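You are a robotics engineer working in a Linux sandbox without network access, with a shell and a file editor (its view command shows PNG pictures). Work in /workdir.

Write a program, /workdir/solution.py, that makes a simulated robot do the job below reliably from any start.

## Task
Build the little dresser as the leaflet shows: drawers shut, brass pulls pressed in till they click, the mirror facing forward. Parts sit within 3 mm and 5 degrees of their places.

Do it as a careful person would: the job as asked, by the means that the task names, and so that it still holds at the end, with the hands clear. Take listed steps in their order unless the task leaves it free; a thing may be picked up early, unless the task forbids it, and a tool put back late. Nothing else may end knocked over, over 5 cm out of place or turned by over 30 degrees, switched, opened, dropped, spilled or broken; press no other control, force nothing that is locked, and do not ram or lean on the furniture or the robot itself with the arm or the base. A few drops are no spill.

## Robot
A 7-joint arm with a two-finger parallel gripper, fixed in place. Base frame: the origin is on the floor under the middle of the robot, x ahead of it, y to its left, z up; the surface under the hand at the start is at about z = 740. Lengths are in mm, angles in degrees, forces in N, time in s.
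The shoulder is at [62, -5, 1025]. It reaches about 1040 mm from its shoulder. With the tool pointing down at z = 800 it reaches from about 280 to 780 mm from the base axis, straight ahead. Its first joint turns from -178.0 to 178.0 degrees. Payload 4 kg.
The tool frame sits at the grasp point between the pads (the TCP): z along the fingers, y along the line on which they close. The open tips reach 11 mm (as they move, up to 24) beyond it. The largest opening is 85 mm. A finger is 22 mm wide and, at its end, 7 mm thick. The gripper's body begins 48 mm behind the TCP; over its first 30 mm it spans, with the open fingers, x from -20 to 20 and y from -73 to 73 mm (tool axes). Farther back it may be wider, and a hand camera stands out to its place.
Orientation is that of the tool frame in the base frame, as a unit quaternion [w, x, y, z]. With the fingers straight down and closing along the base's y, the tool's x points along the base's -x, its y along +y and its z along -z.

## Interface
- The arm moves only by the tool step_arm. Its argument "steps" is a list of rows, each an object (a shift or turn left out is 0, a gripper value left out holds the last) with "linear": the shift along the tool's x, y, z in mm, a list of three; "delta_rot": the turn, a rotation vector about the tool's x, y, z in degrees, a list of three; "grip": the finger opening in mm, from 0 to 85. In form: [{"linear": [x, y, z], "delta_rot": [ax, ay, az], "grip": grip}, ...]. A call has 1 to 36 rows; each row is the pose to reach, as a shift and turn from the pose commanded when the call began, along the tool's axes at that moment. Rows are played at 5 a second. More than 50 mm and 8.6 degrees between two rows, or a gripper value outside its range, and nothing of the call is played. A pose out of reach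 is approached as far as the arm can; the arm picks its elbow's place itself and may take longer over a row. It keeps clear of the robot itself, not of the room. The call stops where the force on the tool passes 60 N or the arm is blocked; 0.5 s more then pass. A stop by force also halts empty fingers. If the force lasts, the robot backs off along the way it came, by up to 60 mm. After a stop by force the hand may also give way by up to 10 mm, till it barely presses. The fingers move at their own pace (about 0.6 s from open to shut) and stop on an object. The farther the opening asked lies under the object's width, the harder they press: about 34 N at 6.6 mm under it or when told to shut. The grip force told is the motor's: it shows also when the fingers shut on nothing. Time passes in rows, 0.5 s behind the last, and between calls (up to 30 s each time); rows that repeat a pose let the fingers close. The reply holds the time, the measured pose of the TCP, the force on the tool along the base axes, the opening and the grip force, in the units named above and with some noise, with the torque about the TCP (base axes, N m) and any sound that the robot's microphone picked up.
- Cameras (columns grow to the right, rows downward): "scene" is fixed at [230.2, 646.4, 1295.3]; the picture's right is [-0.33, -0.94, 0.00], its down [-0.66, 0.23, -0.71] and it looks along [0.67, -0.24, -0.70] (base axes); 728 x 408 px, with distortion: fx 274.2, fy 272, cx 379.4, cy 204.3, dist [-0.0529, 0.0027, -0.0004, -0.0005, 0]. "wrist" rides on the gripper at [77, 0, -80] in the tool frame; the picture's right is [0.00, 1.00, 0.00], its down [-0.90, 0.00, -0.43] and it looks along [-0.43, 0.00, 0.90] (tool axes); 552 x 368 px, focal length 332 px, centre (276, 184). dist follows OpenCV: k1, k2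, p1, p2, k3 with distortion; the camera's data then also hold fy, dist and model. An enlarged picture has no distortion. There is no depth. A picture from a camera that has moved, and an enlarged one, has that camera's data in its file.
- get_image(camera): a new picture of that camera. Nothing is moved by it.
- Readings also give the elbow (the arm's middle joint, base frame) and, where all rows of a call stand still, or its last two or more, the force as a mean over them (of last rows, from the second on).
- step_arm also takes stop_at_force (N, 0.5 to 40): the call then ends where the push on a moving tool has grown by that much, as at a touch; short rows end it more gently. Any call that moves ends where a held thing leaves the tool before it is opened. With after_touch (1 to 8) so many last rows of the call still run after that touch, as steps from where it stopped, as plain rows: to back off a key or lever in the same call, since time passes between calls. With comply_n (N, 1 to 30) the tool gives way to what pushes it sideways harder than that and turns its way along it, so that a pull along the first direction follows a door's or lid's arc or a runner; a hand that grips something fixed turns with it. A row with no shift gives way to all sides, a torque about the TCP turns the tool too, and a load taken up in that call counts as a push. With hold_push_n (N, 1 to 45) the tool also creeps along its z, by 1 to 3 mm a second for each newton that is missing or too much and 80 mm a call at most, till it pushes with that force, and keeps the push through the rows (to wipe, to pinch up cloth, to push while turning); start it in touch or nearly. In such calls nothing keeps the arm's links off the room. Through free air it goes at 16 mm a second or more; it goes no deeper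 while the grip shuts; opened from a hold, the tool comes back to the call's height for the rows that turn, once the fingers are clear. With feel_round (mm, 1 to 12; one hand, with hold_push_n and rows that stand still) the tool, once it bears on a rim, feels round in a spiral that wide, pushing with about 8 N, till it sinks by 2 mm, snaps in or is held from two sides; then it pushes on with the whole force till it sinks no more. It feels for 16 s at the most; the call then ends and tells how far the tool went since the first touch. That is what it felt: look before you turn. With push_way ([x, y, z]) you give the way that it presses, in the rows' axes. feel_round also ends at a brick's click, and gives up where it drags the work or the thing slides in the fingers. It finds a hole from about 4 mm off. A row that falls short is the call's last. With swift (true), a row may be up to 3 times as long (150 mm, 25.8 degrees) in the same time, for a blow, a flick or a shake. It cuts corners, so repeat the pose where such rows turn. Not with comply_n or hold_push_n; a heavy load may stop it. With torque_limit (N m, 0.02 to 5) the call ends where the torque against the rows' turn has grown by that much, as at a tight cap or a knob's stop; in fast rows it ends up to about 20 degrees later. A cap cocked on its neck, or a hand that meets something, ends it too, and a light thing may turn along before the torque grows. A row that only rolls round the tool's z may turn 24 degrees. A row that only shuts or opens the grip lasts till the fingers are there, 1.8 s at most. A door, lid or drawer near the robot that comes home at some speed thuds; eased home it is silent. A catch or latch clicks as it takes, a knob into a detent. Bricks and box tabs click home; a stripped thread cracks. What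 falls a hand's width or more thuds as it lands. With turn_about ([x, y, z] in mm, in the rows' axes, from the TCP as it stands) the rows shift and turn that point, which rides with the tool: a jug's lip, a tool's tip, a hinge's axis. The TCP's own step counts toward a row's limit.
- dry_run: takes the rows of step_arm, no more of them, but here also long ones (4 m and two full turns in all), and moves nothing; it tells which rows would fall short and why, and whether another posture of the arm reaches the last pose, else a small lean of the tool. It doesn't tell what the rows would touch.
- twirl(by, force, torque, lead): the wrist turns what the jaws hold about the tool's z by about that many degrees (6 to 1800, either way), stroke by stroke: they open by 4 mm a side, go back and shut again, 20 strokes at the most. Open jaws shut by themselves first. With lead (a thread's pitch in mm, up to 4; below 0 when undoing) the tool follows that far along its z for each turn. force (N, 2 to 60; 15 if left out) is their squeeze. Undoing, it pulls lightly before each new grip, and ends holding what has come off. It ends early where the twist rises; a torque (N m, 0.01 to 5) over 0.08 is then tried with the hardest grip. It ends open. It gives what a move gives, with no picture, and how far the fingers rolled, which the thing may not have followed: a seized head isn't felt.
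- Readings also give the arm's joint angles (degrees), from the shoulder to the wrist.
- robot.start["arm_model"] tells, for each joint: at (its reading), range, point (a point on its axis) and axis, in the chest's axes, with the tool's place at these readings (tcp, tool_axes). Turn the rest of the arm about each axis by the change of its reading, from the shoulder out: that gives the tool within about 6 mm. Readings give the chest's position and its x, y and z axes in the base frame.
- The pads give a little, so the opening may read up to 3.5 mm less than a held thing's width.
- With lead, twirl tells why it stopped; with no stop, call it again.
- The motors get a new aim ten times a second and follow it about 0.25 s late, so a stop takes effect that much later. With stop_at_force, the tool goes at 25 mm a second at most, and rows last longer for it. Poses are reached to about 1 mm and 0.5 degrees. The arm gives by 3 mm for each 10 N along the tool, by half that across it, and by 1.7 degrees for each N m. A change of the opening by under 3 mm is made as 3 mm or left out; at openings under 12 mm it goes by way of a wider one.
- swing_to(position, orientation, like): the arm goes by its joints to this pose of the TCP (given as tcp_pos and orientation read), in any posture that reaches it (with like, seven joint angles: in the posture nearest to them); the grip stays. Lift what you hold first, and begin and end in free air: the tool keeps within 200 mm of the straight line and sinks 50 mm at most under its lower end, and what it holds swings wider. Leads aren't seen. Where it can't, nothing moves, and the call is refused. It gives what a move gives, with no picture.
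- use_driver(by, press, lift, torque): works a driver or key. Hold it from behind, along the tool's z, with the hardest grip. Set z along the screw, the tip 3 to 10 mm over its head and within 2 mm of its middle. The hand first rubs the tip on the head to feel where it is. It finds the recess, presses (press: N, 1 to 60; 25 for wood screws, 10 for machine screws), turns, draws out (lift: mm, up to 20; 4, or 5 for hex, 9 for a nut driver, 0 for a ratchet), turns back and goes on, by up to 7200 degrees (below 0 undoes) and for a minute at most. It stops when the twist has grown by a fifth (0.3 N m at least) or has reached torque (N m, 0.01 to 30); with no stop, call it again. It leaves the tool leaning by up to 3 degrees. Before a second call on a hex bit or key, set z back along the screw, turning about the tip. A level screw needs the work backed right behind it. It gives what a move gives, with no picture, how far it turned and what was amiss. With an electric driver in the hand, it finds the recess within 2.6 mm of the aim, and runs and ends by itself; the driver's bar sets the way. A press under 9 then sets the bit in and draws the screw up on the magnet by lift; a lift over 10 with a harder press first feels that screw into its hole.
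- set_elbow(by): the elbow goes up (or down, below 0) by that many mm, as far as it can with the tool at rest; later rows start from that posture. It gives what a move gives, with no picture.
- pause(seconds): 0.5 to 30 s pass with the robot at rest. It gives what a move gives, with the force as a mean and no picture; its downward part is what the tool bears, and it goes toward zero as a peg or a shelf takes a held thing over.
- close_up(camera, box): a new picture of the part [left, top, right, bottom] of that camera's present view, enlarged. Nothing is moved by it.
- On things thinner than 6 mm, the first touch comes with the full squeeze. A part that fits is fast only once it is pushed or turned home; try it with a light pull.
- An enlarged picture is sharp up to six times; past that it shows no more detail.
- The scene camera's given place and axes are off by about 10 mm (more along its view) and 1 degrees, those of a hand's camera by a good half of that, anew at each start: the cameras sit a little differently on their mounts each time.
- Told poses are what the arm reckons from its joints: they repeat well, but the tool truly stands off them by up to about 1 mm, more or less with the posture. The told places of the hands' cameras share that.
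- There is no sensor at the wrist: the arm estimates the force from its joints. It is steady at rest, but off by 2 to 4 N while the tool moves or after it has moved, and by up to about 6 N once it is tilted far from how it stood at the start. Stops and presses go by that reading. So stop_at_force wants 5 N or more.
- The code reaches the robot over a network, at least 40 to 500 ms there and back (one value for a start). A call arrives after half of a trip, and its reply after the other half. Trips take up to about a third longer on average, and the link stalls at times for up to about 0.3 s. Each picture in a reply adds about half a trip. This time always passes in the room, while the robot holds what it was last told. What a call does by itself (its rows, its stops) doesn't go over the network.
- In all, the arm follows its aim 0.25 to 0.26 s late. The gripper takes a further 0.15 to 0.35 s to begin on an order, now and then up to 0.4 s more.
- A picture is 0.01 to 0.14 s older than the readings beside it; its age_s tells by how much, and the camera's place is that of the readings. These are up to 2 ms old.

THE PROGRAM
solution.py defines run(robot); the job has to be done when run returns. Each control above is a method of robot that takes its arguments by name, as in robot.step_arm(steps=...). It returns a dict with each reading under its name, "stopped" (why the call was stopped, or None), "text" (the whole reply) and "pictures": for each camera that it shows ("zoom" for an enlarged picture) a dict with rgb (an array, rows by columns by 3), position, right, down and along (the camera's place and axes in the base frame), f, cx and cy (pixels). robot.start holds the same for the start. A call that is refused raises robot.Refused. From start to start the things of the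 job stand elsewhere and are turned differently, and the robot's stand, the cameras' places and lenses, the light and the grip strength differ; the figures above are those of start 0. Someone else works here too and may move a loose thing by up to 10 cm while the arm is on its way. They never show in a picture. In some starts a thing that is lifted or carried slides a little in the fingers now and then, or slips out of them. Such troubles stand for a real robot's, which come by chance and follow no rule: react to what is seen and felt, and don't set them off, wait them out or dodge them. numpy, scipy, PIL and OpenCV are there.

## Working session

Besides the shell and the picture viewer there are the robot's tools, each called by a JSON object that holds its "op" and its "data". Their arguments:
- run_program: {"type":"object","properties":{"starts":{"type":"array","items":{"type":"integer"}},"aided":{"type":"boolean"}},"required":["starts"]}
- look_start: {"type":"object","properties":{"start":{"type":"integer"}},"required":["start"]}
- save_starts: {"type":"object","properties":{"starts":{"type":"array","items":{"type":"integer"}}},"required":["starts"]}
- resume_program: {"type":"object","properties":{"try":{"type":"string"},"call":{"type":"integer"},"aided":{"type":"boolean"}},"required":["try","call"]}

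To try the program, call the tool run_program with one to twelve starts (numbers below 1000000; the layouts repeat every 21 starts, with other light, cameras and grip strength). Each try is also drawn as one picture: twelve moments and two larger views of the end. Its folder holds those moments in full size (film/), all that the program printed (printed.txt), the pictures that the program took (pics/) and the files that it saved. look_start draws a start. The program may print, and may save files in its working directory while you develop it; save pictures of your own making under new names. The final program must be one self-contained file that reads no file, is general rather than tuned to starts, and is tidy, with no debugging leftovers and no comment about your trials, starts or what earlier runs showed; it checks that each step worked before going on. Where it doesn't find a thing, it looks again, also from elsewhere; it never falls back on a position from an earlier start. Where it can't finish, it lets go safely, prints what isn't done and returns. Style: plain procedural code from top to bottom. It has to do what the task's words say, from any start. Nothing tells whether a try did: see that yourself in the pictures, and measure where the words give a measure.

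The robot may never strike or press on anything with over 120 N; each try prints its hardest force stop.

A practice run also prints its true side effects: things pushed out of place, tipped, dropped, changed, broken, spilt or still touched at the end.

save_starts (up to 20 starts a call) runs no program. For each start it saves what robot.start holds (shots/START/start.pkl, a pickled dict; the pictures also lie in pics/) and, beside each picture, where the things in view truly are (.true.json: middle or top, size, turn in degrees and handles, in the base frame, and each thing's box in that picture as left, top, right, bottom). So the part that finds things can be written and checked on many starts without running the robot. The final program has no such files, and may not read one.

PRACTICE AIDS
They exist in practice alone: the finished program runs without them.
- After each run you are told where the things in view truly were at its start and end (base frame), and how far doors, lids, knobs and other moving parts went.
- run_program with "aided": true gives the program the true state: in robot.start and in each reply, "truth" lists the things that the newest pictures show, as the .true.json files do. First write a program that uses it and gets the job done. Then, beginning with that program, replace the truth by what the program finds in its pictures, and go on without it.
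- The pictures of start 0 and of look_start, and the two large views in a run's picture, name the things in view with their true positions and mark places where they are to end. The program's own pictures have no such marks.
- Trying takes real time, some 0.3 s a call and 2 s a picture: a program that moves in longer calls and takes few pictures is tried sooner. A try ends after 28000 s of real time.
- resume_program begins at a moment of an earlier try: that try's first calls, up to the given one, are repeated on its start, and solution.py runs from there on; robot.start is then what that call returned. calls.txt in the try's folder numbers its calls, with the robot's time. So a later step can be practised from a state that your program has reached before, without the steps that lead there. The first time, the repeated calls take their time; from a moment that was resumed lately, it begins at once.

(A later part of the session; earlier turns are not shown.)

View /workdir/runs/002_start1/pics/000_scene.png

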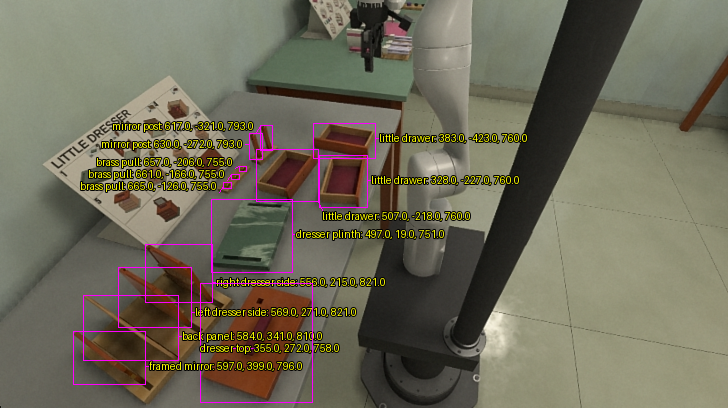

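```bash
cd /workdir && mkdir -p dev && cat > dev/overview.py <<'E'
import pickle, json, numpy as np, cv2
ims=[]
for s in range(20):
    d=pickle.load(open(f'shots/{s}/start.pkl','rb'))
    t=json.load(open(f'shots/{s}/pics/000_scene.true.json'))['things']
    print(s,'tcp',d['tcp_pos'],d['orientation'],'cam',d['pictures']['scene']['position'],d['pictures']['scene']['rgb'].shape,d['pictures']['wrist']['rgb'].shape,d['pictures']['wrist']['f'],d['chest position'], d['joint angles'])
    for x in t: print('    ',x['name'],x['centre'],x['size'],x['yaw'],x['tilt'])
    im=cv2.resize(d['pictures']['scene']['rgb'],(728,408))[:,:,::-1].copy()
    cv2.putText(im,str(s),(5,25),0,1,(0,255,255),2)
    ims.append(im)
for k in range(2):
    g=np.vstack([np.hstack(ims[k*10+i*2:k*10+i*2+2]) for i in range(5)])
    cv2.imwrite(f'dev/ov{k}.png',g)
E
python3 dev/overview.py
```

```text
0 tcp [472.0, -103.5, 1027.6] [0.0, 0.0, 1.0, 0.0] cam [ 230.2  646.4 1295.3] (408, 728, 3) (368, 552, 3) 331.8 [-0.2, 0.0, 1024.8] [23.0, 21.9, 53.5, 90.9, -18.0, 76.4, -147.3]
     dresser plinth [467.0, 203.0, 751.0] [216.0, 140.0, 22.0] 93.0 0
     left dresser side [592.0, 455.0, 821.0] [17.0, 120.0, 149.0] -99.0 0
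     right dresser side [584.0, 398.0, 821.0] [17.0, 120.0, 149.0] -99.0 0
     back panel [601.0, 526.0, 810.0] [179.0, 6.0, 127.0] -9.0 4
     little drawer [344.0, -77.0, 760.0] [188.0, 40.0, 112.0] -102.0 90
     little drawer [505.0, -41.0, 760.0] [188.0, 40.0, 112.0] -95.0 90
     little drawer [435.0, -302.0, 760.0] [188.0, 40.0, 112.0] -168.0 90
     dresser top [370.0, 519.0, 758.0] [212.0, 138.0, 36.0] 82.0 0
     mirror post [602.0, -209.0, 793.0] [12.0, 15.0, 98.0] -114.0 0
     mirror post [582.0, -254.0, 793.0] [12.0, 15.0, 98.0] -114.0 0
     framed mirror [610.0, 585.0, 796.0] [158.0, 8.0, 100.0] -9.0 0
     brass pull [617.0, 44.0, 755.0] [16.0, 16.0, 22.0] -91.0 90
     brass pull [616.0, 4.0, 755.0] [16.0, 16.0, 22.0] -91.0 90
     brass pull [615.0, -36.0, 755.0] [16.0, 16.0, 22.0] -91.0 90
     post holder [592.0, -231.0, 748.0] [90.0, 40.0, 16.0] -114.0 0
     knob holder [616.0, 4.0, 746.0] [120.0, 36.0, 12.0] -91.0 0
1 tcp [269.8, -372.4, 1065.2] [0.0, 0.0, 1.0, 0.0] cam [  52.6  489.8 1455. ] (408, 728, 3) (368, 552, 3) 331.8 [0.0, 0.0, 1024.9] [-60.5, 16.2, 0.3, 83.6, -0.1, 80.1, -119.2]
     dresser plinth [497.0, 19.0, 751.0] [216.0, 140.0, 22.0] -81.0 0
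     left dresser side [569.0, 271.0, 821.0] [17.0, 120.0, 149.0] -103.0 0
     right dresser side [556.0, 215.0, 821.0] [17.0, 120.0, 149.0] -103.0 0
     back panel [584.0, 341.0, 810.0] [179.0, 6.0, 127.0] -13.0 4
     little drawer [328.0, -227.0, 760.0] [188.0, 40.0, 112.0] -82.0 90
     little drawer [507.0, -218.0, 760.0] [188.0, 40.0, 112.0] -96.0 90
     little drawer [383.0, -423.0, 760.0] [188.0, 40.0, 112.0] 177.0 90
     dresser top [355.0, 272.0, 758.0] [212.0, 138.0, 36.0] -92.0 0
     mirror post [630.0, -272.0, 793.0] [12.0, 15.0, 98.0] -104.0 0
     mirror post [617.0, -321.0, 793.0] [12.0, 15.0, 98.0] -104.0 0
     framed mirror [597.0, 399.0, 796.0] [158.0, 8.0, 100.0] -13.0 0
     brass pull [665.0, -126.0, 755.0] [16.0, 16.0, 22.0] -96.0 90
     brass pull [661.0, -166.0, 755.0] [16.0, 16.0, 22.0] -96.0 90
     brass pull [657.0, -206.0, 755.0] [16.0, 16.0, 22.0] -96.0 90
2 tcp [155.4, 432.8, 992.7] [0.0, 0.0, 1.0, 0.0] cam [ 394.7  646.2 1452.2] (408, 728, 3) (368, 552, 3) 331.8 [0.1, -0.1, 1024.8] [76.7, 21.0, -1.0, 90.5, 0.4, 68.5, 102.3]
     dresser plinth [303.0, 479.0, 751.0] [216.0, 140.0, 22.0] -136.0 0
     left dresser side [251.0, 694.0, 821.0] [17.0, 120.0, 149.0] -49.0 0
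     right dresser side [288.0, 651.0, 821.0] [17.0, 120.0, 149.0] -49.0 0
     back panel [203.0, 747.0, 810.0] [179.0, 6.0, 127.0] 41.0 4
     little drawer [379.0, 246.0, 760.0] [188.0, 40.0, 112.0] -44.0 90
     little drawer [499.0, 327.0, 760.0] [188.0, 40.0, 112.0] -50.0 90
     little drawer [635.0, 156.0, 760.0] [188.0, 40.0, 112.0] -170.0 90
     dresser top [-17.0, 646.0, 758.0] [212.0, 138.0, 36.0] 134.0 0
     mirror post [637.0, 406.0, 793.0] [12.0, 15.0, 98.0] -53.0 0
     mirror post [667.0, 366.0, 793.0] [12.0, 15.0, 98.0] -53.0 0
     framed mirror [163.0, 792.0, 796.0] [158.0, 8.0, 100.0] 41.0 0
     brass pull [480.0, 571.0, 755.0] [16.0, 16.0, 22.0] -50.0 90
     brass pull [505.0, 540.0, 755.0] [16.0, 16.0, 22.0] -50.0 90
     brass pull [531.0, 510.0, 755.0] [16.0, 16.0, 22.0] -50.0 90
     panel rack [226.0, 719.0, 750.0] [240.0, 196.0, 20.0] -49.0 0
     knob holder [505.0, 540.0, 746.0] [120.0, 36.0, 12.0] -50.0 0
3 tcp [443.0, 97.3, 1066.7] [0.0, 0.0, 1.0, 0.0] cam [  55.2  502.7 1291.8] (408, 728, 3) (368, 552, 3) 331.8 [-0.0, -0.0, 1024.7] [-30.6, 23.1, -65.3, 87.7, 21.1, 82.7, 144.4]
     dresser plinth [249.0, 360.0, 751.0] [216.0, 140.0, 22.0] -146.0 0
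     left dresser side [222.0, 691.0, 821.0] [17.0, 120.0, 149.0] -46.0 0
     right dresser side [262.0, 650.0, 821.0] [17.0, 120.0, 149.0] -46.0 0
     back panel [171.0, 741.0, 810.0] [179.0, 6.0, 127.0] 44.0 4
     little drawer [359.0, 176.0, 760.0] [188.0, 40.0, 112.0] -44.0 90
     little drawer [492.0, 297.0, 760.0] [188.0, 40.0, 112.0] -47.0 90
     little drawer [619.0, 68.0, 760.0] [188.0, 40.0, 112.0] -150.0 90
     dresser top [63.0, 507.0, 758.0] [212.0, 138.0, 36.0] 140.0 0
     mirror post [615.0, 385.0, 793.0] [12.0, 15.0, 98.0] -53.0 0
     mirror post [645.0, 345.0, 793.0] [12.0, 15.0, 98.0] -53.0 0
     framed mirror [129.0, 784.0, 796.0] [158.0, 8.0, 100.0] 44.0 0
     brass pull [498.0, 497.0, 755.0] [16.0, 16.0, 22.0] -52.0 90
     brass pull [523.0, 465.0, 755.0] [16.0, 16.0, 22.0] -52.0 90
     brass pull [548.0, 434.0, 755.0] [16.0, 16.0, 22.0] -52.0 90
4 tcp [484.8, -19.9, 1035.8] [0.001, 0.0, 1.0, 0.0] cam [  62.   497.1 1444.7] (408, 728, 3) (368, 552, 3) 331.8 [-0.2, -0.1, 1024.7] [127.7, -46.6, 84.4, 90.0, 46.5, 94.0, 138.4]
     dresser plinth [284.0, 329.0, 751.0] [216.0, 140.0, 22.0] -86.0 0
     left dresser side [192.0, 634.0, 821.0] [17.0, 120.0, 149.0] -70.0 0
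     right dresser side [211.0, 580.0, 821.0] [17.0, 120.0, 149.0] -70.0 0
     back panel [166.0, 701.0, 810.0] [179.0, 6.0, 127.0] 20.0 4
     little drawer [435.0, 136.0, 760.0] [188.0, 40.0, 112.0] -46.0 90
     little drawer [559.0, 237.0, 760.0] [188.0, 40.0, 112.0] -49.0 90
     little drawer [670.0, 36.0, 760.0] [188.0, 40.0, 112.0] -120.0 90
     dresser top [31.0, 490.0, 758.0] [212.0, 138.0, 36.0] 137.0 0
     mirror post [719.0, 243.0, 793.0] [12.0, 15.0, 98.0] -40.0 0
     mirror post [757.0, 211.0, 793.0] [12.0, 15.0, 98.0] -40.0 0
     framed mirror [146.0, 757.0, 796.0] [158.0, 8.0, 100.0] 20.0 0
5 tcp [457.3, 48.4, 1020.8] [-0.001, 0.0, 1.0, 0.002] cam [  57.9  491.6 1296. ] (408, 728, 3) (368, 552, 3) 331.8 [-0.0, 0.0, 1024.8] [133.1, -42.6, 86.5, 96.4, 42.4, 87.6, 130.0]
     dresser plinth [432.0, -27.0, 751.0] [216.0, 140.0, 22.0] 25.0 0
     left dresser side [567.0, 210.0, 821.0] [17.0, 120.0, 149.0] -95.0 0
     right dresser side [563.0, 153.0, 821.0] [17.0, 120.0, 149.0] -95.0 0
     back panel [571.0, 281.0, 810.0] [179.0, 6.0, 127.0] -5.0 4
     little drawer [318.0, -283.0, 760.0] [188.0, 40.0, 112.0] -89.0 90
     little drawer [479.0, -275.0, 760.0] [188.0, 40.0, 112.0] -97.0 90
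     little drawer [465.0, -477.0, 760.0] [188.0, 40.0, 112.0] 172.0 90
     dresser top [345.0, 332.0, 758.0] [212.0, 138.0, 36.0] 79.0 0
     mirror post [670.0, -283.0, 793.0] [12.0, 15.0, 98.0] -60.0 0
     mirror post [695.0, -326.0, 793.0] [12.0, 15.0, 98.0] -60.0 0
     framed mirror [576.0, 341.0, 796.0] [158.0, 8.0, 100.0] -5.0 0
     brass pull [695.0, -117.0, 755.0] [16.0, 16.0, 22.0] -114.0 90
     brass pull [662.0, -190.0, 755.0] [16.0, 16.0, 22.0] -114.0 90
     panel rack [568.0, 245.0, 750.0] [240.0, 196.0, 20.0] -95.0 0
     knob holder [679.0, -154.0, 746.0] [120.0, 36.0, 12.0] -114.0 0
     dresser leaflet [835.0, -98.0, 873.0] [420.0, 193.0, 265.0] -90.0 0
6 tcp [537.0, -85.2, 997.2] [0.001, 0.0, 1.0, -0.001] cam [ 226.3  494.5 1453.2] (408, 728, 3) (368, 552, 3) 331.8 [0.0, 0.1, 1024.9] [15.3, 29.3, 41.2, 82.9, -19.5, 75.0, -152.7]
     dresser plinth [551.0, 84.0, 751.0] [216.0, 140.0, 22.0] 172.0 0
     left dresser side [574.0, 307.0, 821.0] [17.0, 120.0, 149.0] -109.0 0
     right dresser side [555.0, 253.0, 821.0] [17.0, 120.0, 149.0] -109.0 0
     back panel [595.0, 375.0, 810.0] [179.0, 6.0, 127.0] -19.0 4
     little drawer [360.0, -106.0, 760.0] [188.0, 40.0, 112.0] -90.0 90
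     little drawer [514.0, -232.0, 760.0] [188.0, 40.0, 112.0] -90.0 90
     little drawer [448.0, -424.0, 760.0] [188.0, 40.0, 112.0] -163.0 90
     dresser top [348.0, 307.0, 758.0] [212.0, 138.0, 36.0] 79.0 0
     mirror post [622.0, -269.0, 793.0] [12.0, 15.0, 98.0] -88.0 0
     mirror post [624.0, -319.0, 793.0] [12.0, 15.0, 98.0] -88.0 0
     framed mirror [615.0, 432.0, 796.0] [158.0, 8.0, 100.0] -19.0 0
     brass pull [626.0, -60.0, 755.0] [16.0, 16.0, 22.0] -94.0 90
     brass pull [623.0, -100.0, 755.0] [16.0, 16.0, 22.0] -94.0 90
     brass pull [620.0, -140.0, 755.0] [16.0, 16.0, 22.0] -94.0 90
     knob holder [623.0, -100.0, 746.0] [120.0, 36.0, 12.0] -94.0 0
     dresser leaflet [826.0, -72.0, 873.0] [420.0, 193.0, 265.0] -88.0 0
7 tcp [360.4, 284.8, 992.4] [0.0, 0.001, 1.0, 0.0] cam [ 397.6 -492.  1453.1] (408, 728, 3) (368, 552, 3) 331.8 [0.1, -0.0, 1024.8] [39.0, 17.6, -5.8, 95.8, 2.0, 66.7, 134.6]
     dresser plinth [518.0, 188.0, 751.0] [216.0, 140.0, 22.0] 175.0 0
     left dresser side [570.0, 404.0, 821.0] [17.0, 120.0, 149.0] -82.0 0
     right dresser side [578.0, 348.0, 821.0] [17.0, 120.0, 149.0] -82.0 0
     back panel [558.0, 474.0, 810.0] [179.0, 6.0, 127.0] 8.0 4
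     little drawer [360.0, -43.0, 760.0] [188.0, 40.0, 112.0] -89.0 90
     little drawer [506.0, -28.0, 760.0] [188.0, 40.0, 112.0] -90.0 90
     little drawer [385.0, -289.0, 760.0] [188.0, 40.0, 112.0] 179.0 90
     dresser top [344.0, 483.0, 758.0] [212.0, 138.0, 36.0] -97.0 0
     mirror post [587.0, -166.0, 793.0] [12.0, 15.0, 98.0] -123.0 0
     mirror post [560.0, -208.0, 793.0] [12.0, 15.0, 98.0] -123.0 0
     framed mirror [550.0, 534.0, 796.0] [158.0, 8.0, 100.0] 8.0 0
     brass pull [677.0, 63.0, 755.0] [16.0, 16.0, 22.0] -104.0 90
     brass pull [667.0, 25.0, 755.0] [16.0, 16.0, 22.0] -104.0 90
     brass pull [657.0, -14.0, 755.0] [16.0, 16.0, 22.0] -104.0 90
     panel rack [563.0, 439.0, 750.0] [240.0, 196.0, 20.0] -82.0 0
8 tcp [526.3, -135.7, 1019.7] [0.0, -0.001, 1.0, 0.0] cam [ 403.   492.4 1453. ] (408, 728, 3) (368, 552, 3) 331.8 [0.1, 0.1, 1024.7] [9.9, 28.9, 43.2, 79.7, -19.7, 79.0, -146.5]
     dresser plinth [566.0, 59.0, 751.0] [216.0, 140.0, 22.0] 176.0 0
     left dresser side [586.0, 248.0, 821.0] [17.0, 120.0, 149.0] -84.0 0
     right dresser side [592.0, 191.0, 821.0] [17.0, 120.0, 149.0] -84.0 0
     back panel [576.0, 319.0, 810.0] [179.0, 6.0, 127.0] 6.0 4
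     little drawer [340.0, -138.0, 760.0] [188.0, 40.0, 112.0] -83.0 90
     little drawer [490.0, -193.0, 760.0] [188.0, 40.0, 112.0] -87.0 90
     little drawer [388.0, -384.0, 760.0] [188.0, 40.0, 112.0] 168.0 90
     dresser top [367.0, 287.0, 758.0] [212.0, 138.0, 36.0] -100.0 0
     mirror post [696.0, -311.0, 793.0] [12.0, 15.0, 98.0] -124.0 0
     mirror post [668.0, -352.0, 793.0] [12.0, 15.0, 98.0] -124.0 0
     framed mirror [570.0, 378.0, 796.0] [158.0, 8.0, 100.0] 6.0 0
     brass pull [671.0, -143.0, 755.0] [16.0, 16.0, 22.0] -113.0 90
     brass pull [655.0, -180.0, 755.0] [16.0, 16.0, 22.0] -113.0 90
     brass pull [640.0, -217.0, 755.0] [16.0, 16.0, 22.0] -113.0 90
     knob holder [655.0, -180.0, 746.0] [120.0, 36.0, 12.0] -113.0 0
     post holder [682.0, -331.0, 748.0] [90.0, 40.0, 16.0] -124.0 0
9 tcp [495.0, 67.1, 994.9] [0.001, 0.0, 1.0, 0.001] cam [  60.7  495.8 1296. ] (408, 728, 3) (368, 552, 3) 331.8 [-0.0, -0.1, 1024.8] [-24.8, 29.0, -51.7, 89.7, 23.4, 72.6, 149.7]
     dresser plinth [455.0, -28.0, 751.0] [216.0, 140.0, 22.0] -74.0 0
     left dresser side [556.0, 212.0, 821.0] [17.0, 120.0, 149.0] -92.0 0
     right dresser side [555.0, 156.0, 821.0] [17.0, 120.0, 149.0] -92.0 0
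     back panel [556.0, 284.0, 810.0] [179.0, 6.0, 127.0] -2.0 4
     little drawer [326.0, -275.0, 760.0] [188.0, 40.0, 112.0] -88.0 90
     little drawer [494.0, -275.0, 760.0] [188.0, 40.0, 112.0] -87.0 90
     little drawer [454.0, -477.0, 760.0] [188.0, 40.0, 112.0] -165.0 90
     dresser top [332.0, 230.0, 758.0] [212.0, 138.0, 36.0] -88.0 0
     mirror post [675.0, -339.0, 793.0] [12.0, 15.0, 98.0] -85.0 0
     mirror post [680.0, -388.0, 793.0] [12.0, 15.0, 98.0] -85.0 0
     framed mirror [558.0, 344.0, 796.0] [158.0, 8.0, 100.0] -2.0 0
     brass pull [604.0, -119.0, 755.0] [16.0, 16.0, 22.0] -99.0 90
     brass pull [598.0, -159.0, 755.0] [16.0, 16.0, 22.0] -99.0 90
     brass pull [592.0, -198.0, 755.0] [16.0, 16.0, 22.0] -99.0 90
     panel rack [555.0, 248.0, 750.0] [240.0, 196.0, 20.0] -92.0 0
     knob holder [598.0, -159.0, 746.0] [120.0, 36.0, 12.0] -99.0 0
10 tcp [307.0, 342.5, 1015.4] [0.001, 0.0, 1.0, 0.001] cam [  57.2  648.6 1292.6] (408, 728, 3) (368, 552, 3) 331.8 [0.0, -0.1, 1024.9] [53.9, 17.2, -0.2, 91.7, 0.1, 71.0, 125.9]
     dresser plinth [283.0, 408.0, 751.0] [216.0, 140.0, 22.0] 40.0 0
     left dresser side [210.0, 646.0, 821.0] [17.0, 120.0, 149.0] -39.0 0
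     right dresser side [254.0, 610.0, 821.0] [17.0, 120.0, 149.0] -39.0 0
     back panel [153.0, 690.0, 810.0] [179.0, 6.0, 127.0] 51.0 4
     little drawer [409.0, 165.0, 760.0] [188.0, 40.0, 112.0] -48.0 90
     little drawer [512.0, 265.0, 760.0] [188.0, 40.0, 112.0] -38.0 90
     little drawer [620.0, 125.0, 760.0] [188.0, 40.0, 112.0] -136.0 90
     dresser top [41.0, 512.0, 758.0] [212.0, 138.0, 36.0] -51.0 0
     mirror post [663.0, 302.0, 793.0] [12.0, 15.0, 98.0] -61.0 0
     mirror post [687.0, 258.0, 793.0] [12.0, 15.0, 98.0] -61.0 0
     framed mirror [107.0, 728.0, 796.0] [158.0, 8.0, 100.0] 51.0 0
     brass pull [491.0, 468.0, 755.0] [16.0, 16.0, 22.0] -45.0 90
     brass pull [519.0, 440.0, 755.0] [16.0, 16.0, 22.0] -45.0 90
     brass pull [547.0, 411.0, 755.0] [16.0, 16.0, 22.0] -45.0 90
     knob holder [519.0, 440.0, 746.0] [120.0, 36.0, 12.0] -45.0 0
     panel rack [181.0, 667.0, 750.0] [240.0, 196.0, 20.0] -39.0 0
11 tcp [448.5, 103.4, 1057.3] [0.001, 0.002, 1.0, 0.001] cam [  55.4  640.  1295.8] (408, 728, 3) (368, 552, 3) 331.8 [-0.1, 0.0, 1024.8] [-33.8, 41.5, -92.8, 88.0, 41.6, 93.2, 122.9]
     dresser plinth [408.0, 158.0, 751.0] [216.0, 140.0, 22.0] 15.0 0
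     left dresser side [608.0, 379.0, 821.0] [17.0, 120.0, 149.0] -91.0 0
     right dresser side [607.0, 322.0, 821.0] [17.0, 120.0, 149.0] -91.0 0
     back panel [607.0, 451.0, 810.0] [179.0, 6.0, 127.0] -1.0 4
     little drawer [346.0, -118.0, 760.0] [188.0, 40.0, 112.0] -84.0 90
     little drawer [497.0, -85.0, 760.0] [188.0, 40.0, 112.0] -90.0 90
     little drawer [417.0, -304.0, 760.0] [188.0, 40.0, 112.0] -178.0 90
     dresser top [394.0, 442.0, 758.0] [212.0, 138.0, 36.0] -83.0 0
     mirror post [605.0, -86.0, 793.0] [12.0, 15.0, 98.0] -98.0 0
     mirror post [598.0, -135.0, 793.0] [12.0, 15.0, 98.0] -98.0 0
     framed mirror [608.0, 511.0, 796.0] [158.0, 8.0, 100.0] -1.0 0
     brass pull [674.0, -1.0, 755.0] [16.0, 16.0, 22.0] -91.0 90
     brass pull [673.0, -41.0, 755.0] [16.0, 16.0, 22.0] -91.0 90
     brass pull [672.0, -81.0, 755.0] [16.0, 16.0, 22.0] -91.0 90
     post holder [602.0, -111.0, 748.0] [90.0, 40.0, 16.0] -98.0 0
     knob holder [673.0, -41.0, 746.0] [120.0, 36.0, 12.0] -91.0 0
12 tcp [363.5, -281.6, 1042.0] [0.0, 0.0, 1.0, 0.0] cam [ 227.   642.8 1454.5] (408, 728, 3) (368, 552, 3) 331.8 [-0.2, 0.1, 1024.6] [-37.8, 15.0, 6.8, 89.8, -1.8, 75.3, -135.1]
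     dresser plinth [359.0, 56.0, 751.0] [216.0, 140.0, 22.0] -167.0 0
     left dresser side [526.0, 296.0, 821.0] [17.0, 120.0, 149.0] -96.0 0
     right dresser side [520.0, 239.0, 821.0] [17.0, 120.0, 149.0] -96.0 0
     back panel [532.0, 367.0, 810.0] [179.0, 6.0, 127.0] -6.0 4
     little drawer [278.0, -217.0, 760.0] [188.0, 40.0, 112.0] -99.0 90
     little drawer [459.0, -214.0, 760.0] [188.0, 40.0, 112.0] -93.0 90
     little drawer [390.0, -437.0, 760.0] [188.0, 40.0, 112.0] -159.0 90
     dresser top [317.0, 446.0, 758.0] [212.0, 138.0, 36.0] 85.0 0
     mirror post [556.0, -311.0, 793.0] [12.0, 15.0, 98.0] -88.0 0
     mirror post [557.0, -361.0, 793.0] [12.0, 15.0, 98.0] -88.0 0
     framed mirror [539.0, 427.0, 796.0] [158.0, 8.0, 100.0] -6.0 0
     brass pull [561.0, -147.0, 755.0] [16.0, 16.0, 22.0] -88.0 90
     brass pull [562.0, -187.0, 755.0] [16.0, 16.0, 22.0] -88.0 90
     brass pull [564.0, -226.0, 755.0] [16.0, 16.0, 22.0] -88.0 90
     post holder [557.0, -336.0, 748.0] [90.0, 40.0, 16.0] -88.0 0
     knob holder [562.0, -187.0, 746.0] [120.0, 36.0, 12.0] -88.0 0
13 tcp [103.8, 447.9, 1024.3] [0.001, -0.001, 1.0, 0.001] cam [ 219.7  644.8 1451.6] (408, 728, 3) (368, 552, 3) 331.8 [-0.1, -0.1, 1024.7] [84.6, 20.4, 0.4, 85.4, -0.1, 74.1, 95.9]
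     dresser plinth [410.0, 447.0, 751.0] [216.0, 140.0, 22.0] 55.0 0
     left dresser side [264.0, 622.0, 821.0] [17.0, 120.0, 149.0] -58.0 0
     right dresser side [295.0, 574.0, 821.0] [17.0, 120.0, 149.0] -58.0 0
     back panel [225.0, 682.0, 810.0] [179.0, 6.0, 127.0] 32.0 4
     little drawer [445.0, 128.0, 760.0] [188.0, 40.0, 112.0] -49.0 90
     little drawer [553.0, 256.0, 760.0] [188.0, 40.0, 112.0] -45.0 90
     little drawer [689.0, 22.0, 760.0] [188.0, 40.0, 112.0] -153.0 90
     dresser top [34.0, 522.0, 758.0] [212.0, 138.0, 36.0] -65.0 0
     mirror post [795.0, 271.0, 793.0] [12.0, 15.0, 98.0] -76.0 0
     mirror post [807.0, 222.0, 793.0] [12.0, 15.0, 98.0] -76.0 0
     framed mirror [193.0, 732.0, 796.0] [158.0, 8.0, 100.0] 32.0 0
     brass pull [605.0, 353.0, 755.0] [16.0, 16.0, 22.0] -40.0 90
     brass pull [636.0, 327.0, 755.0] [16.0, 16.0, 22.0] -40.0 90
     brass pull [666.0, 302.0, 755.0] [16.0, 16.0, 22.0] -40.0 90
     panel rack [244.0, 651.0, 750.0] [240.0, 196.0, 20.0] -58.0 0
14 tcp [458.6, 29.0, 1070.6] [0.0, 0.0, 1.0, 0.0] cam [  60.1  498.4 1454.7] (408, 728, 3) (368, 552, 3) 331.8 [0.0, -0.0, 1025.0] [-44.5, 40.8, -93.6, 86.2, 40.9, 95.2, 134.3]
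     dresser plinth [508.0, 112.0, 751.0] [216.0, 140.0, 22.0] 18.0 0
     left dresser side [596.0, 339.0, 821.0] [17.0, 120.0, 149.0] -85.0 0
     right dresser side [602.0, 283.0, 821.0] [17.0, 120.0, 149.0] -85.0 0
     back panel [588.0, 410.0, 810.0] [179.0, 6.0, 127.0] 5.0 4
     little drawer [331.0, -112.0, 760.0] [188.0, 40.0, 112.0] -96.0 90
     little drawer [494.0, -123.0, 760.0] [188.0, 40.0, 112.0] -85.0 90
     little drawer [400.0, -315.0, 760.0] [188.0, 40.0, 112.0] 177.0 90
     dresser top [349.0, 371.0, 758.0] [212.0, 138.0, 36.0] 98.0 0
     mirror post [634.0, -214.0, 793.0] [12.0, 15.0, 98.0] -78.0 0
     mirror post [644.0, -263.0, 793.0] [12.0, 15.0, 98.0] -78.0 0
     framed mirror [582.0, 470.0, 796.0] [158.0, 8.0, 100.0] 5.0 0
     brass pull [626.0, -34.0, 755.0] [16.0, 16.0, 22.0] -98.0 90
     brass pull [620.0, -74.0, 755.0] [16.0, 16.0, 22.0] -98.0 90
     brass pull [615.0, -114.0, 755.0] [16.0, 16.0, 22.0] -98.0 90
     knob holder [620.0, -74.0, 746.0] [120.0, 36.0, 12.0] -98.0 0
     dresser leaflet [799.0, -11.0, 873.0] [420.0, 193.0, 265.0] -86.0 0
15 tcp [193.9, 429.3, 1062.0] [0.0, 0.0, 1.0, 0.0] cam [ 402.8  645.8 1451.5] (408, 728, 3) (368, 552, 3) 331.8 [-0.1, 0.1, 1024.8] [72.3, 19.4, -0.3, 79.9, 0.1, 80.8, 107.4]
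     dresser plinth [267.0, 384.0, 751.0] [216.0, 140.0, 22.0] 156.0 0
     left dresser side [211.0, 661.0, 821.0] [17.0, 120.0, 149.0] -49.0 0
     right dresser side [249.0, 618.0, 821.0] [17.0, 120.0, 149.0] -49.0 0
     back panel [163.0, 714.0, 810.0] [179.0, 6.0, 127.0] 41.0 4
     little drawer [400.0, 158.0, 760.0] [188.0, 40.0, 112.0] -53.0 90
     little drawer [509.0, 264.0, 760.0] [188.0, 40.0, 112.0] -50.0 90
     little drawer [629.0, 96.0, 760.0] [188.0, 40.0, 112.0] -125.0 90
     dresser top [21.0, 549.0, 758.0] [212.0, 138.0, 36.0] -59.0 0
     mirror post [643.0, 288.0, 793.0] [12.0, 15.0, 98.0] -42.0 0
     mirror post [680.0, 254.0, 793.0] [12.0, 15.0, 98.0] -42.0 0
     framed mirror [124.0, 760.0, 796.0] [158.0, 8.0, 100.0] 41.0 0
     brass pull [534.0, 418.0, 755.0] [16.0, 16.0, 22.0] -51.0 90
     brass pull [559.0, 387.0, 755.0] [16.0, 16.0, 22.0] -51.0 90
     brass pull [585.0, 356.0, 755.0] [16.0, 16.0, 22.0] -51.0 90
     panel rack [187.0, 687.0, 750.0] [240.0, 196.0, 20.0] -49.0 0
16 tcp [497.6, -219.1, 1011.0] [0.0, 0.0, 1.0, 0.0] cam [ 221.7  489.9 1294.8] (408, 728, 3) (368, 552, 3) 331.8 [0.0, 0.0, 1024.6] [-2.1, 29.3, 40.5, 80.0, -18.9, 77.6, -137.1]
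     dresser plinth [530.0, -23.0, 751.0] [216.0, 140.0, 22.0] -115.0 0
     left dresser side [568.0, 256.0, 821.0] [17.0, 120.0, 149.0] -85.0 0
     right dresser side [573.0, 199.0, 821.0] [17.0, 120.0, 149.0] -85.0 0
     back panel [559.0, 327.0, 810.0] [179.0, 6.0, 127.0] 5.0 4
     little drawer [292.0, -179.0, 760.0] [188.0, 40.0, 112.0] -95.0 90
     little drawer [442.0, -267.0, 760.0] [188.0, 40.0, 112.0] -91.0 90
     little drawer [343.0, -490.0, 760.0] [188.0, 40.0, 112.0] 154.0 90
     dresser top [355.0, 307.0, 758.0] [212.0, 138.0, 36.0] -87.0 0
     mirror post [626.0, -362.0, 793.0] [12.0, 15.0, 98.0] -113.0 0
     mirror post [607.0, -408.0, 793.0] [12.0, 15.0, 98.0] -113.0 0
     framed mirror [554.0, 387.0, 796.0] [158.0, 8.0, 100.0] 5.0 0
     brass pull [586.0, -217.0, 755.0] [16.0, 16.0, 22.0] -98.0 90
     brass pull [581.0, -256.0, 755.0] [16.0, 16.0, 22.0] -98.0 90
     brass pull [576.0, -296.0, 755.0] [16.0, 16.0, 22.0] -98.0 90
     knob holder [581.0, -256.0, 746.0] [120.0, 36.0, 12.0] -98.0 0
     post holder [616.0, -385.0, 748.0] [90.0, 40.0, 16.0] -113.0 0
17 tcp [21.4, 420.8, 991.8] [0.0, 0.0, 1.0, 0.0] cam [ 400.3 -486.7 1458.6] (408, 728, 3) (368, 552, 3) 331.8 [0.1, 0.0, 1024.9] [94.4, 18.5, -0.9, 94.5, 0.3, 67.0, 84.7]
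     dresser plinth [358.0, 475.0, 751.0] [216.0, 140.0, 22.0] -21.0 0
     left dresser side [195.0, 693.0, 821.0] [17.0, 120.0, 149.0] -30.0 0
     right dresser side [244.0, 664.0, 821.0] [17.0, 120.0, 149.0] -30.0 0
     back panel [132.0, 727.0, 810.0] [179.0, 6.0, 127.0] 60.0 4
     little drawer [331.0, 218.0, 760.0] [188.0, 40.0, 112.0] -49.0 90
     little drawer [512.0, 265.0, 760.0] [188.0, 40.0, 112.0] -43.0 90
     little drawer [598.0, 76.0, 760.0] [188.0, 40.0, 112.0] -139.0 90
     dresser top [45.0, 494.0, 758.0] [212.0, 138.0, 36.0] -50.0 0
     mirror post [635.0, 282.0, 793.0] [12.0, 15.0, 98.0] -46.0 0
     mirror post [670.0, 246.0, 793.0] [12.0, 15.0, 98.0] -46.0 0
     framed mirror [80.0, 757.0, 796.0] [158.0, 8.0, 100.0] 60.0 0
     panel rack [163.0, 709.0, 750.0] [240.0, 196.0, 20.0] -30.0 0
18 tcp [488.9, 145.3, 1007.8] [0.0, 0.0, 1.0, 0.0] cam [  53.   493.6 1452.5] (408, 728, 3) (368, 552, 3) 331.8 [-0.1, 0.0, 1024.8] [-10.6, 28.2, -45.7, 85.6, 20.5, 74.7, 142.9]
     dresser plinth [445.0, 129.0, 751.0] [216.0, 140.0, 22.0] -99.0 0
     left dresser side [594.0, 413.0, 821.0] [17.0, 120.0, 149.0] -74.0 0
     right dresser side [610.0, 358.0, 821.0] [17.0, 120.0, 149.0] -74.0 0
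     back panel [572.0, 480.0, 810.0] [179.0, 6.0, 127.0] 16.0 4
     little drawer [333.0, -118.0, 760.0] [188.0, 40.0, 112.0] -86.0 90
     little drawer [481.0, -112.0, 760.0] [188.0, 40.0, 112.0] -94.0 90
     little drawer [369.0, -320.0, 760.0] [188.0, 40.0, 112.0] 178.0 90
     dresser top [364.0, 452.0, 758.0] [212.0, 138.0, 36.0] -88.0 0
     mirror post [652.0, -241.0, 793.0] [12.0, 15.0, 98.0] -58.0 0
     mirror post [679.0, -284.0, 793.0] [12.0, 15.0, 98.0] -58.0 0
     framed mirror [555.0, 538.0, 796.0] [158.0, 8.0, 100.0] 16.0 0
     brass pull [623.0, -17.0, 755.0] [16.0, 16.0, 22.0] -105.0 90
     brass pull [612.0, -56.0, 755.0] [16.0, 16.0, 22.0] -105.0 90
     brass pull [602.0, -94.0, 755.0] [16.0, 16.0, 22.0] -105.0 90
     dresser leaflet [779.0, 57.0, 873.0] [420.0, 193.0, 265.0] -91.0 0
     knob holder [612.0, -56.0, 746.0] [120.0, 36.0, 12.0] -105.0 0
19 tcp [351.0, 297.1, 1078.2] [0.0, -0.001, 1.0, 0.0] cam [  55.7  499.9 1291.8] (408, 728, 3) (368, 552, 3) 331.8 [0.2, 0.0, 1024.8] [43.0, 14.5, -3.3, 83.7, 0.8, 81.8, 133.8]
     dresser plinth [340.0, 372.0, 751.0] [216.0, 140.0, 22.0] -70.0 0
     left dresser side [218.0, 659.0, 821.0] [17.0, 120.0, 149.0] -33.0 0
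     right dresser side [266.0, 628.0, 821.0] [17.0, 120.0, 149.0] -33.0 0
     back panel [157.0, 696.0, 810.0] [179.0, 6.0, 127.0] 57.0 4
     little drawer [429.0, 125.0, 760.0] [188.0, 40.0, 112.0] -45.0 90
     little drawer [545.0, 233.0, 760.0] [188.0, 40.0, 112.0] -51.0 90
     little drawer [576.0, 9.0, 760.0] [188.0, 40.0, 112.0] -132.0 90
     dresser top [47.0, 510.0, 758.0] [212.0, 138.0, 36.0] -42.0 0
     mirror post [727.0, 255.0, 793.0] [12.0, 15.0, 98.0] -42.0 0
     mirror post [764.0, 221.0, 793.0] [12.0, 15.0, 98.0] -42.0 0
     framed mirror [107.0, 729.0, 796.0] [158.0, 8.0, 100.0] 57.0 0
     brass pull [544.0, 392.0, 755.0] [16.0, 16.0, 22.0] -46.0 90
     brass pull [572.0, 363.0, 755.0] [16.0, 16.0, 22.0] -46.0 90
     brass pull [600.0, 334.0, 755.0] [16.0, 16.0, 22.0] -46.0 90
     knob holder [572.0, 363.0, 746.0] [120.0, 36.0, 12.0] -46.0 0
     dresser leaflet [630.0, 523.0, 873.0] [420.0, 193.0, 265.0] -39.0 0
```

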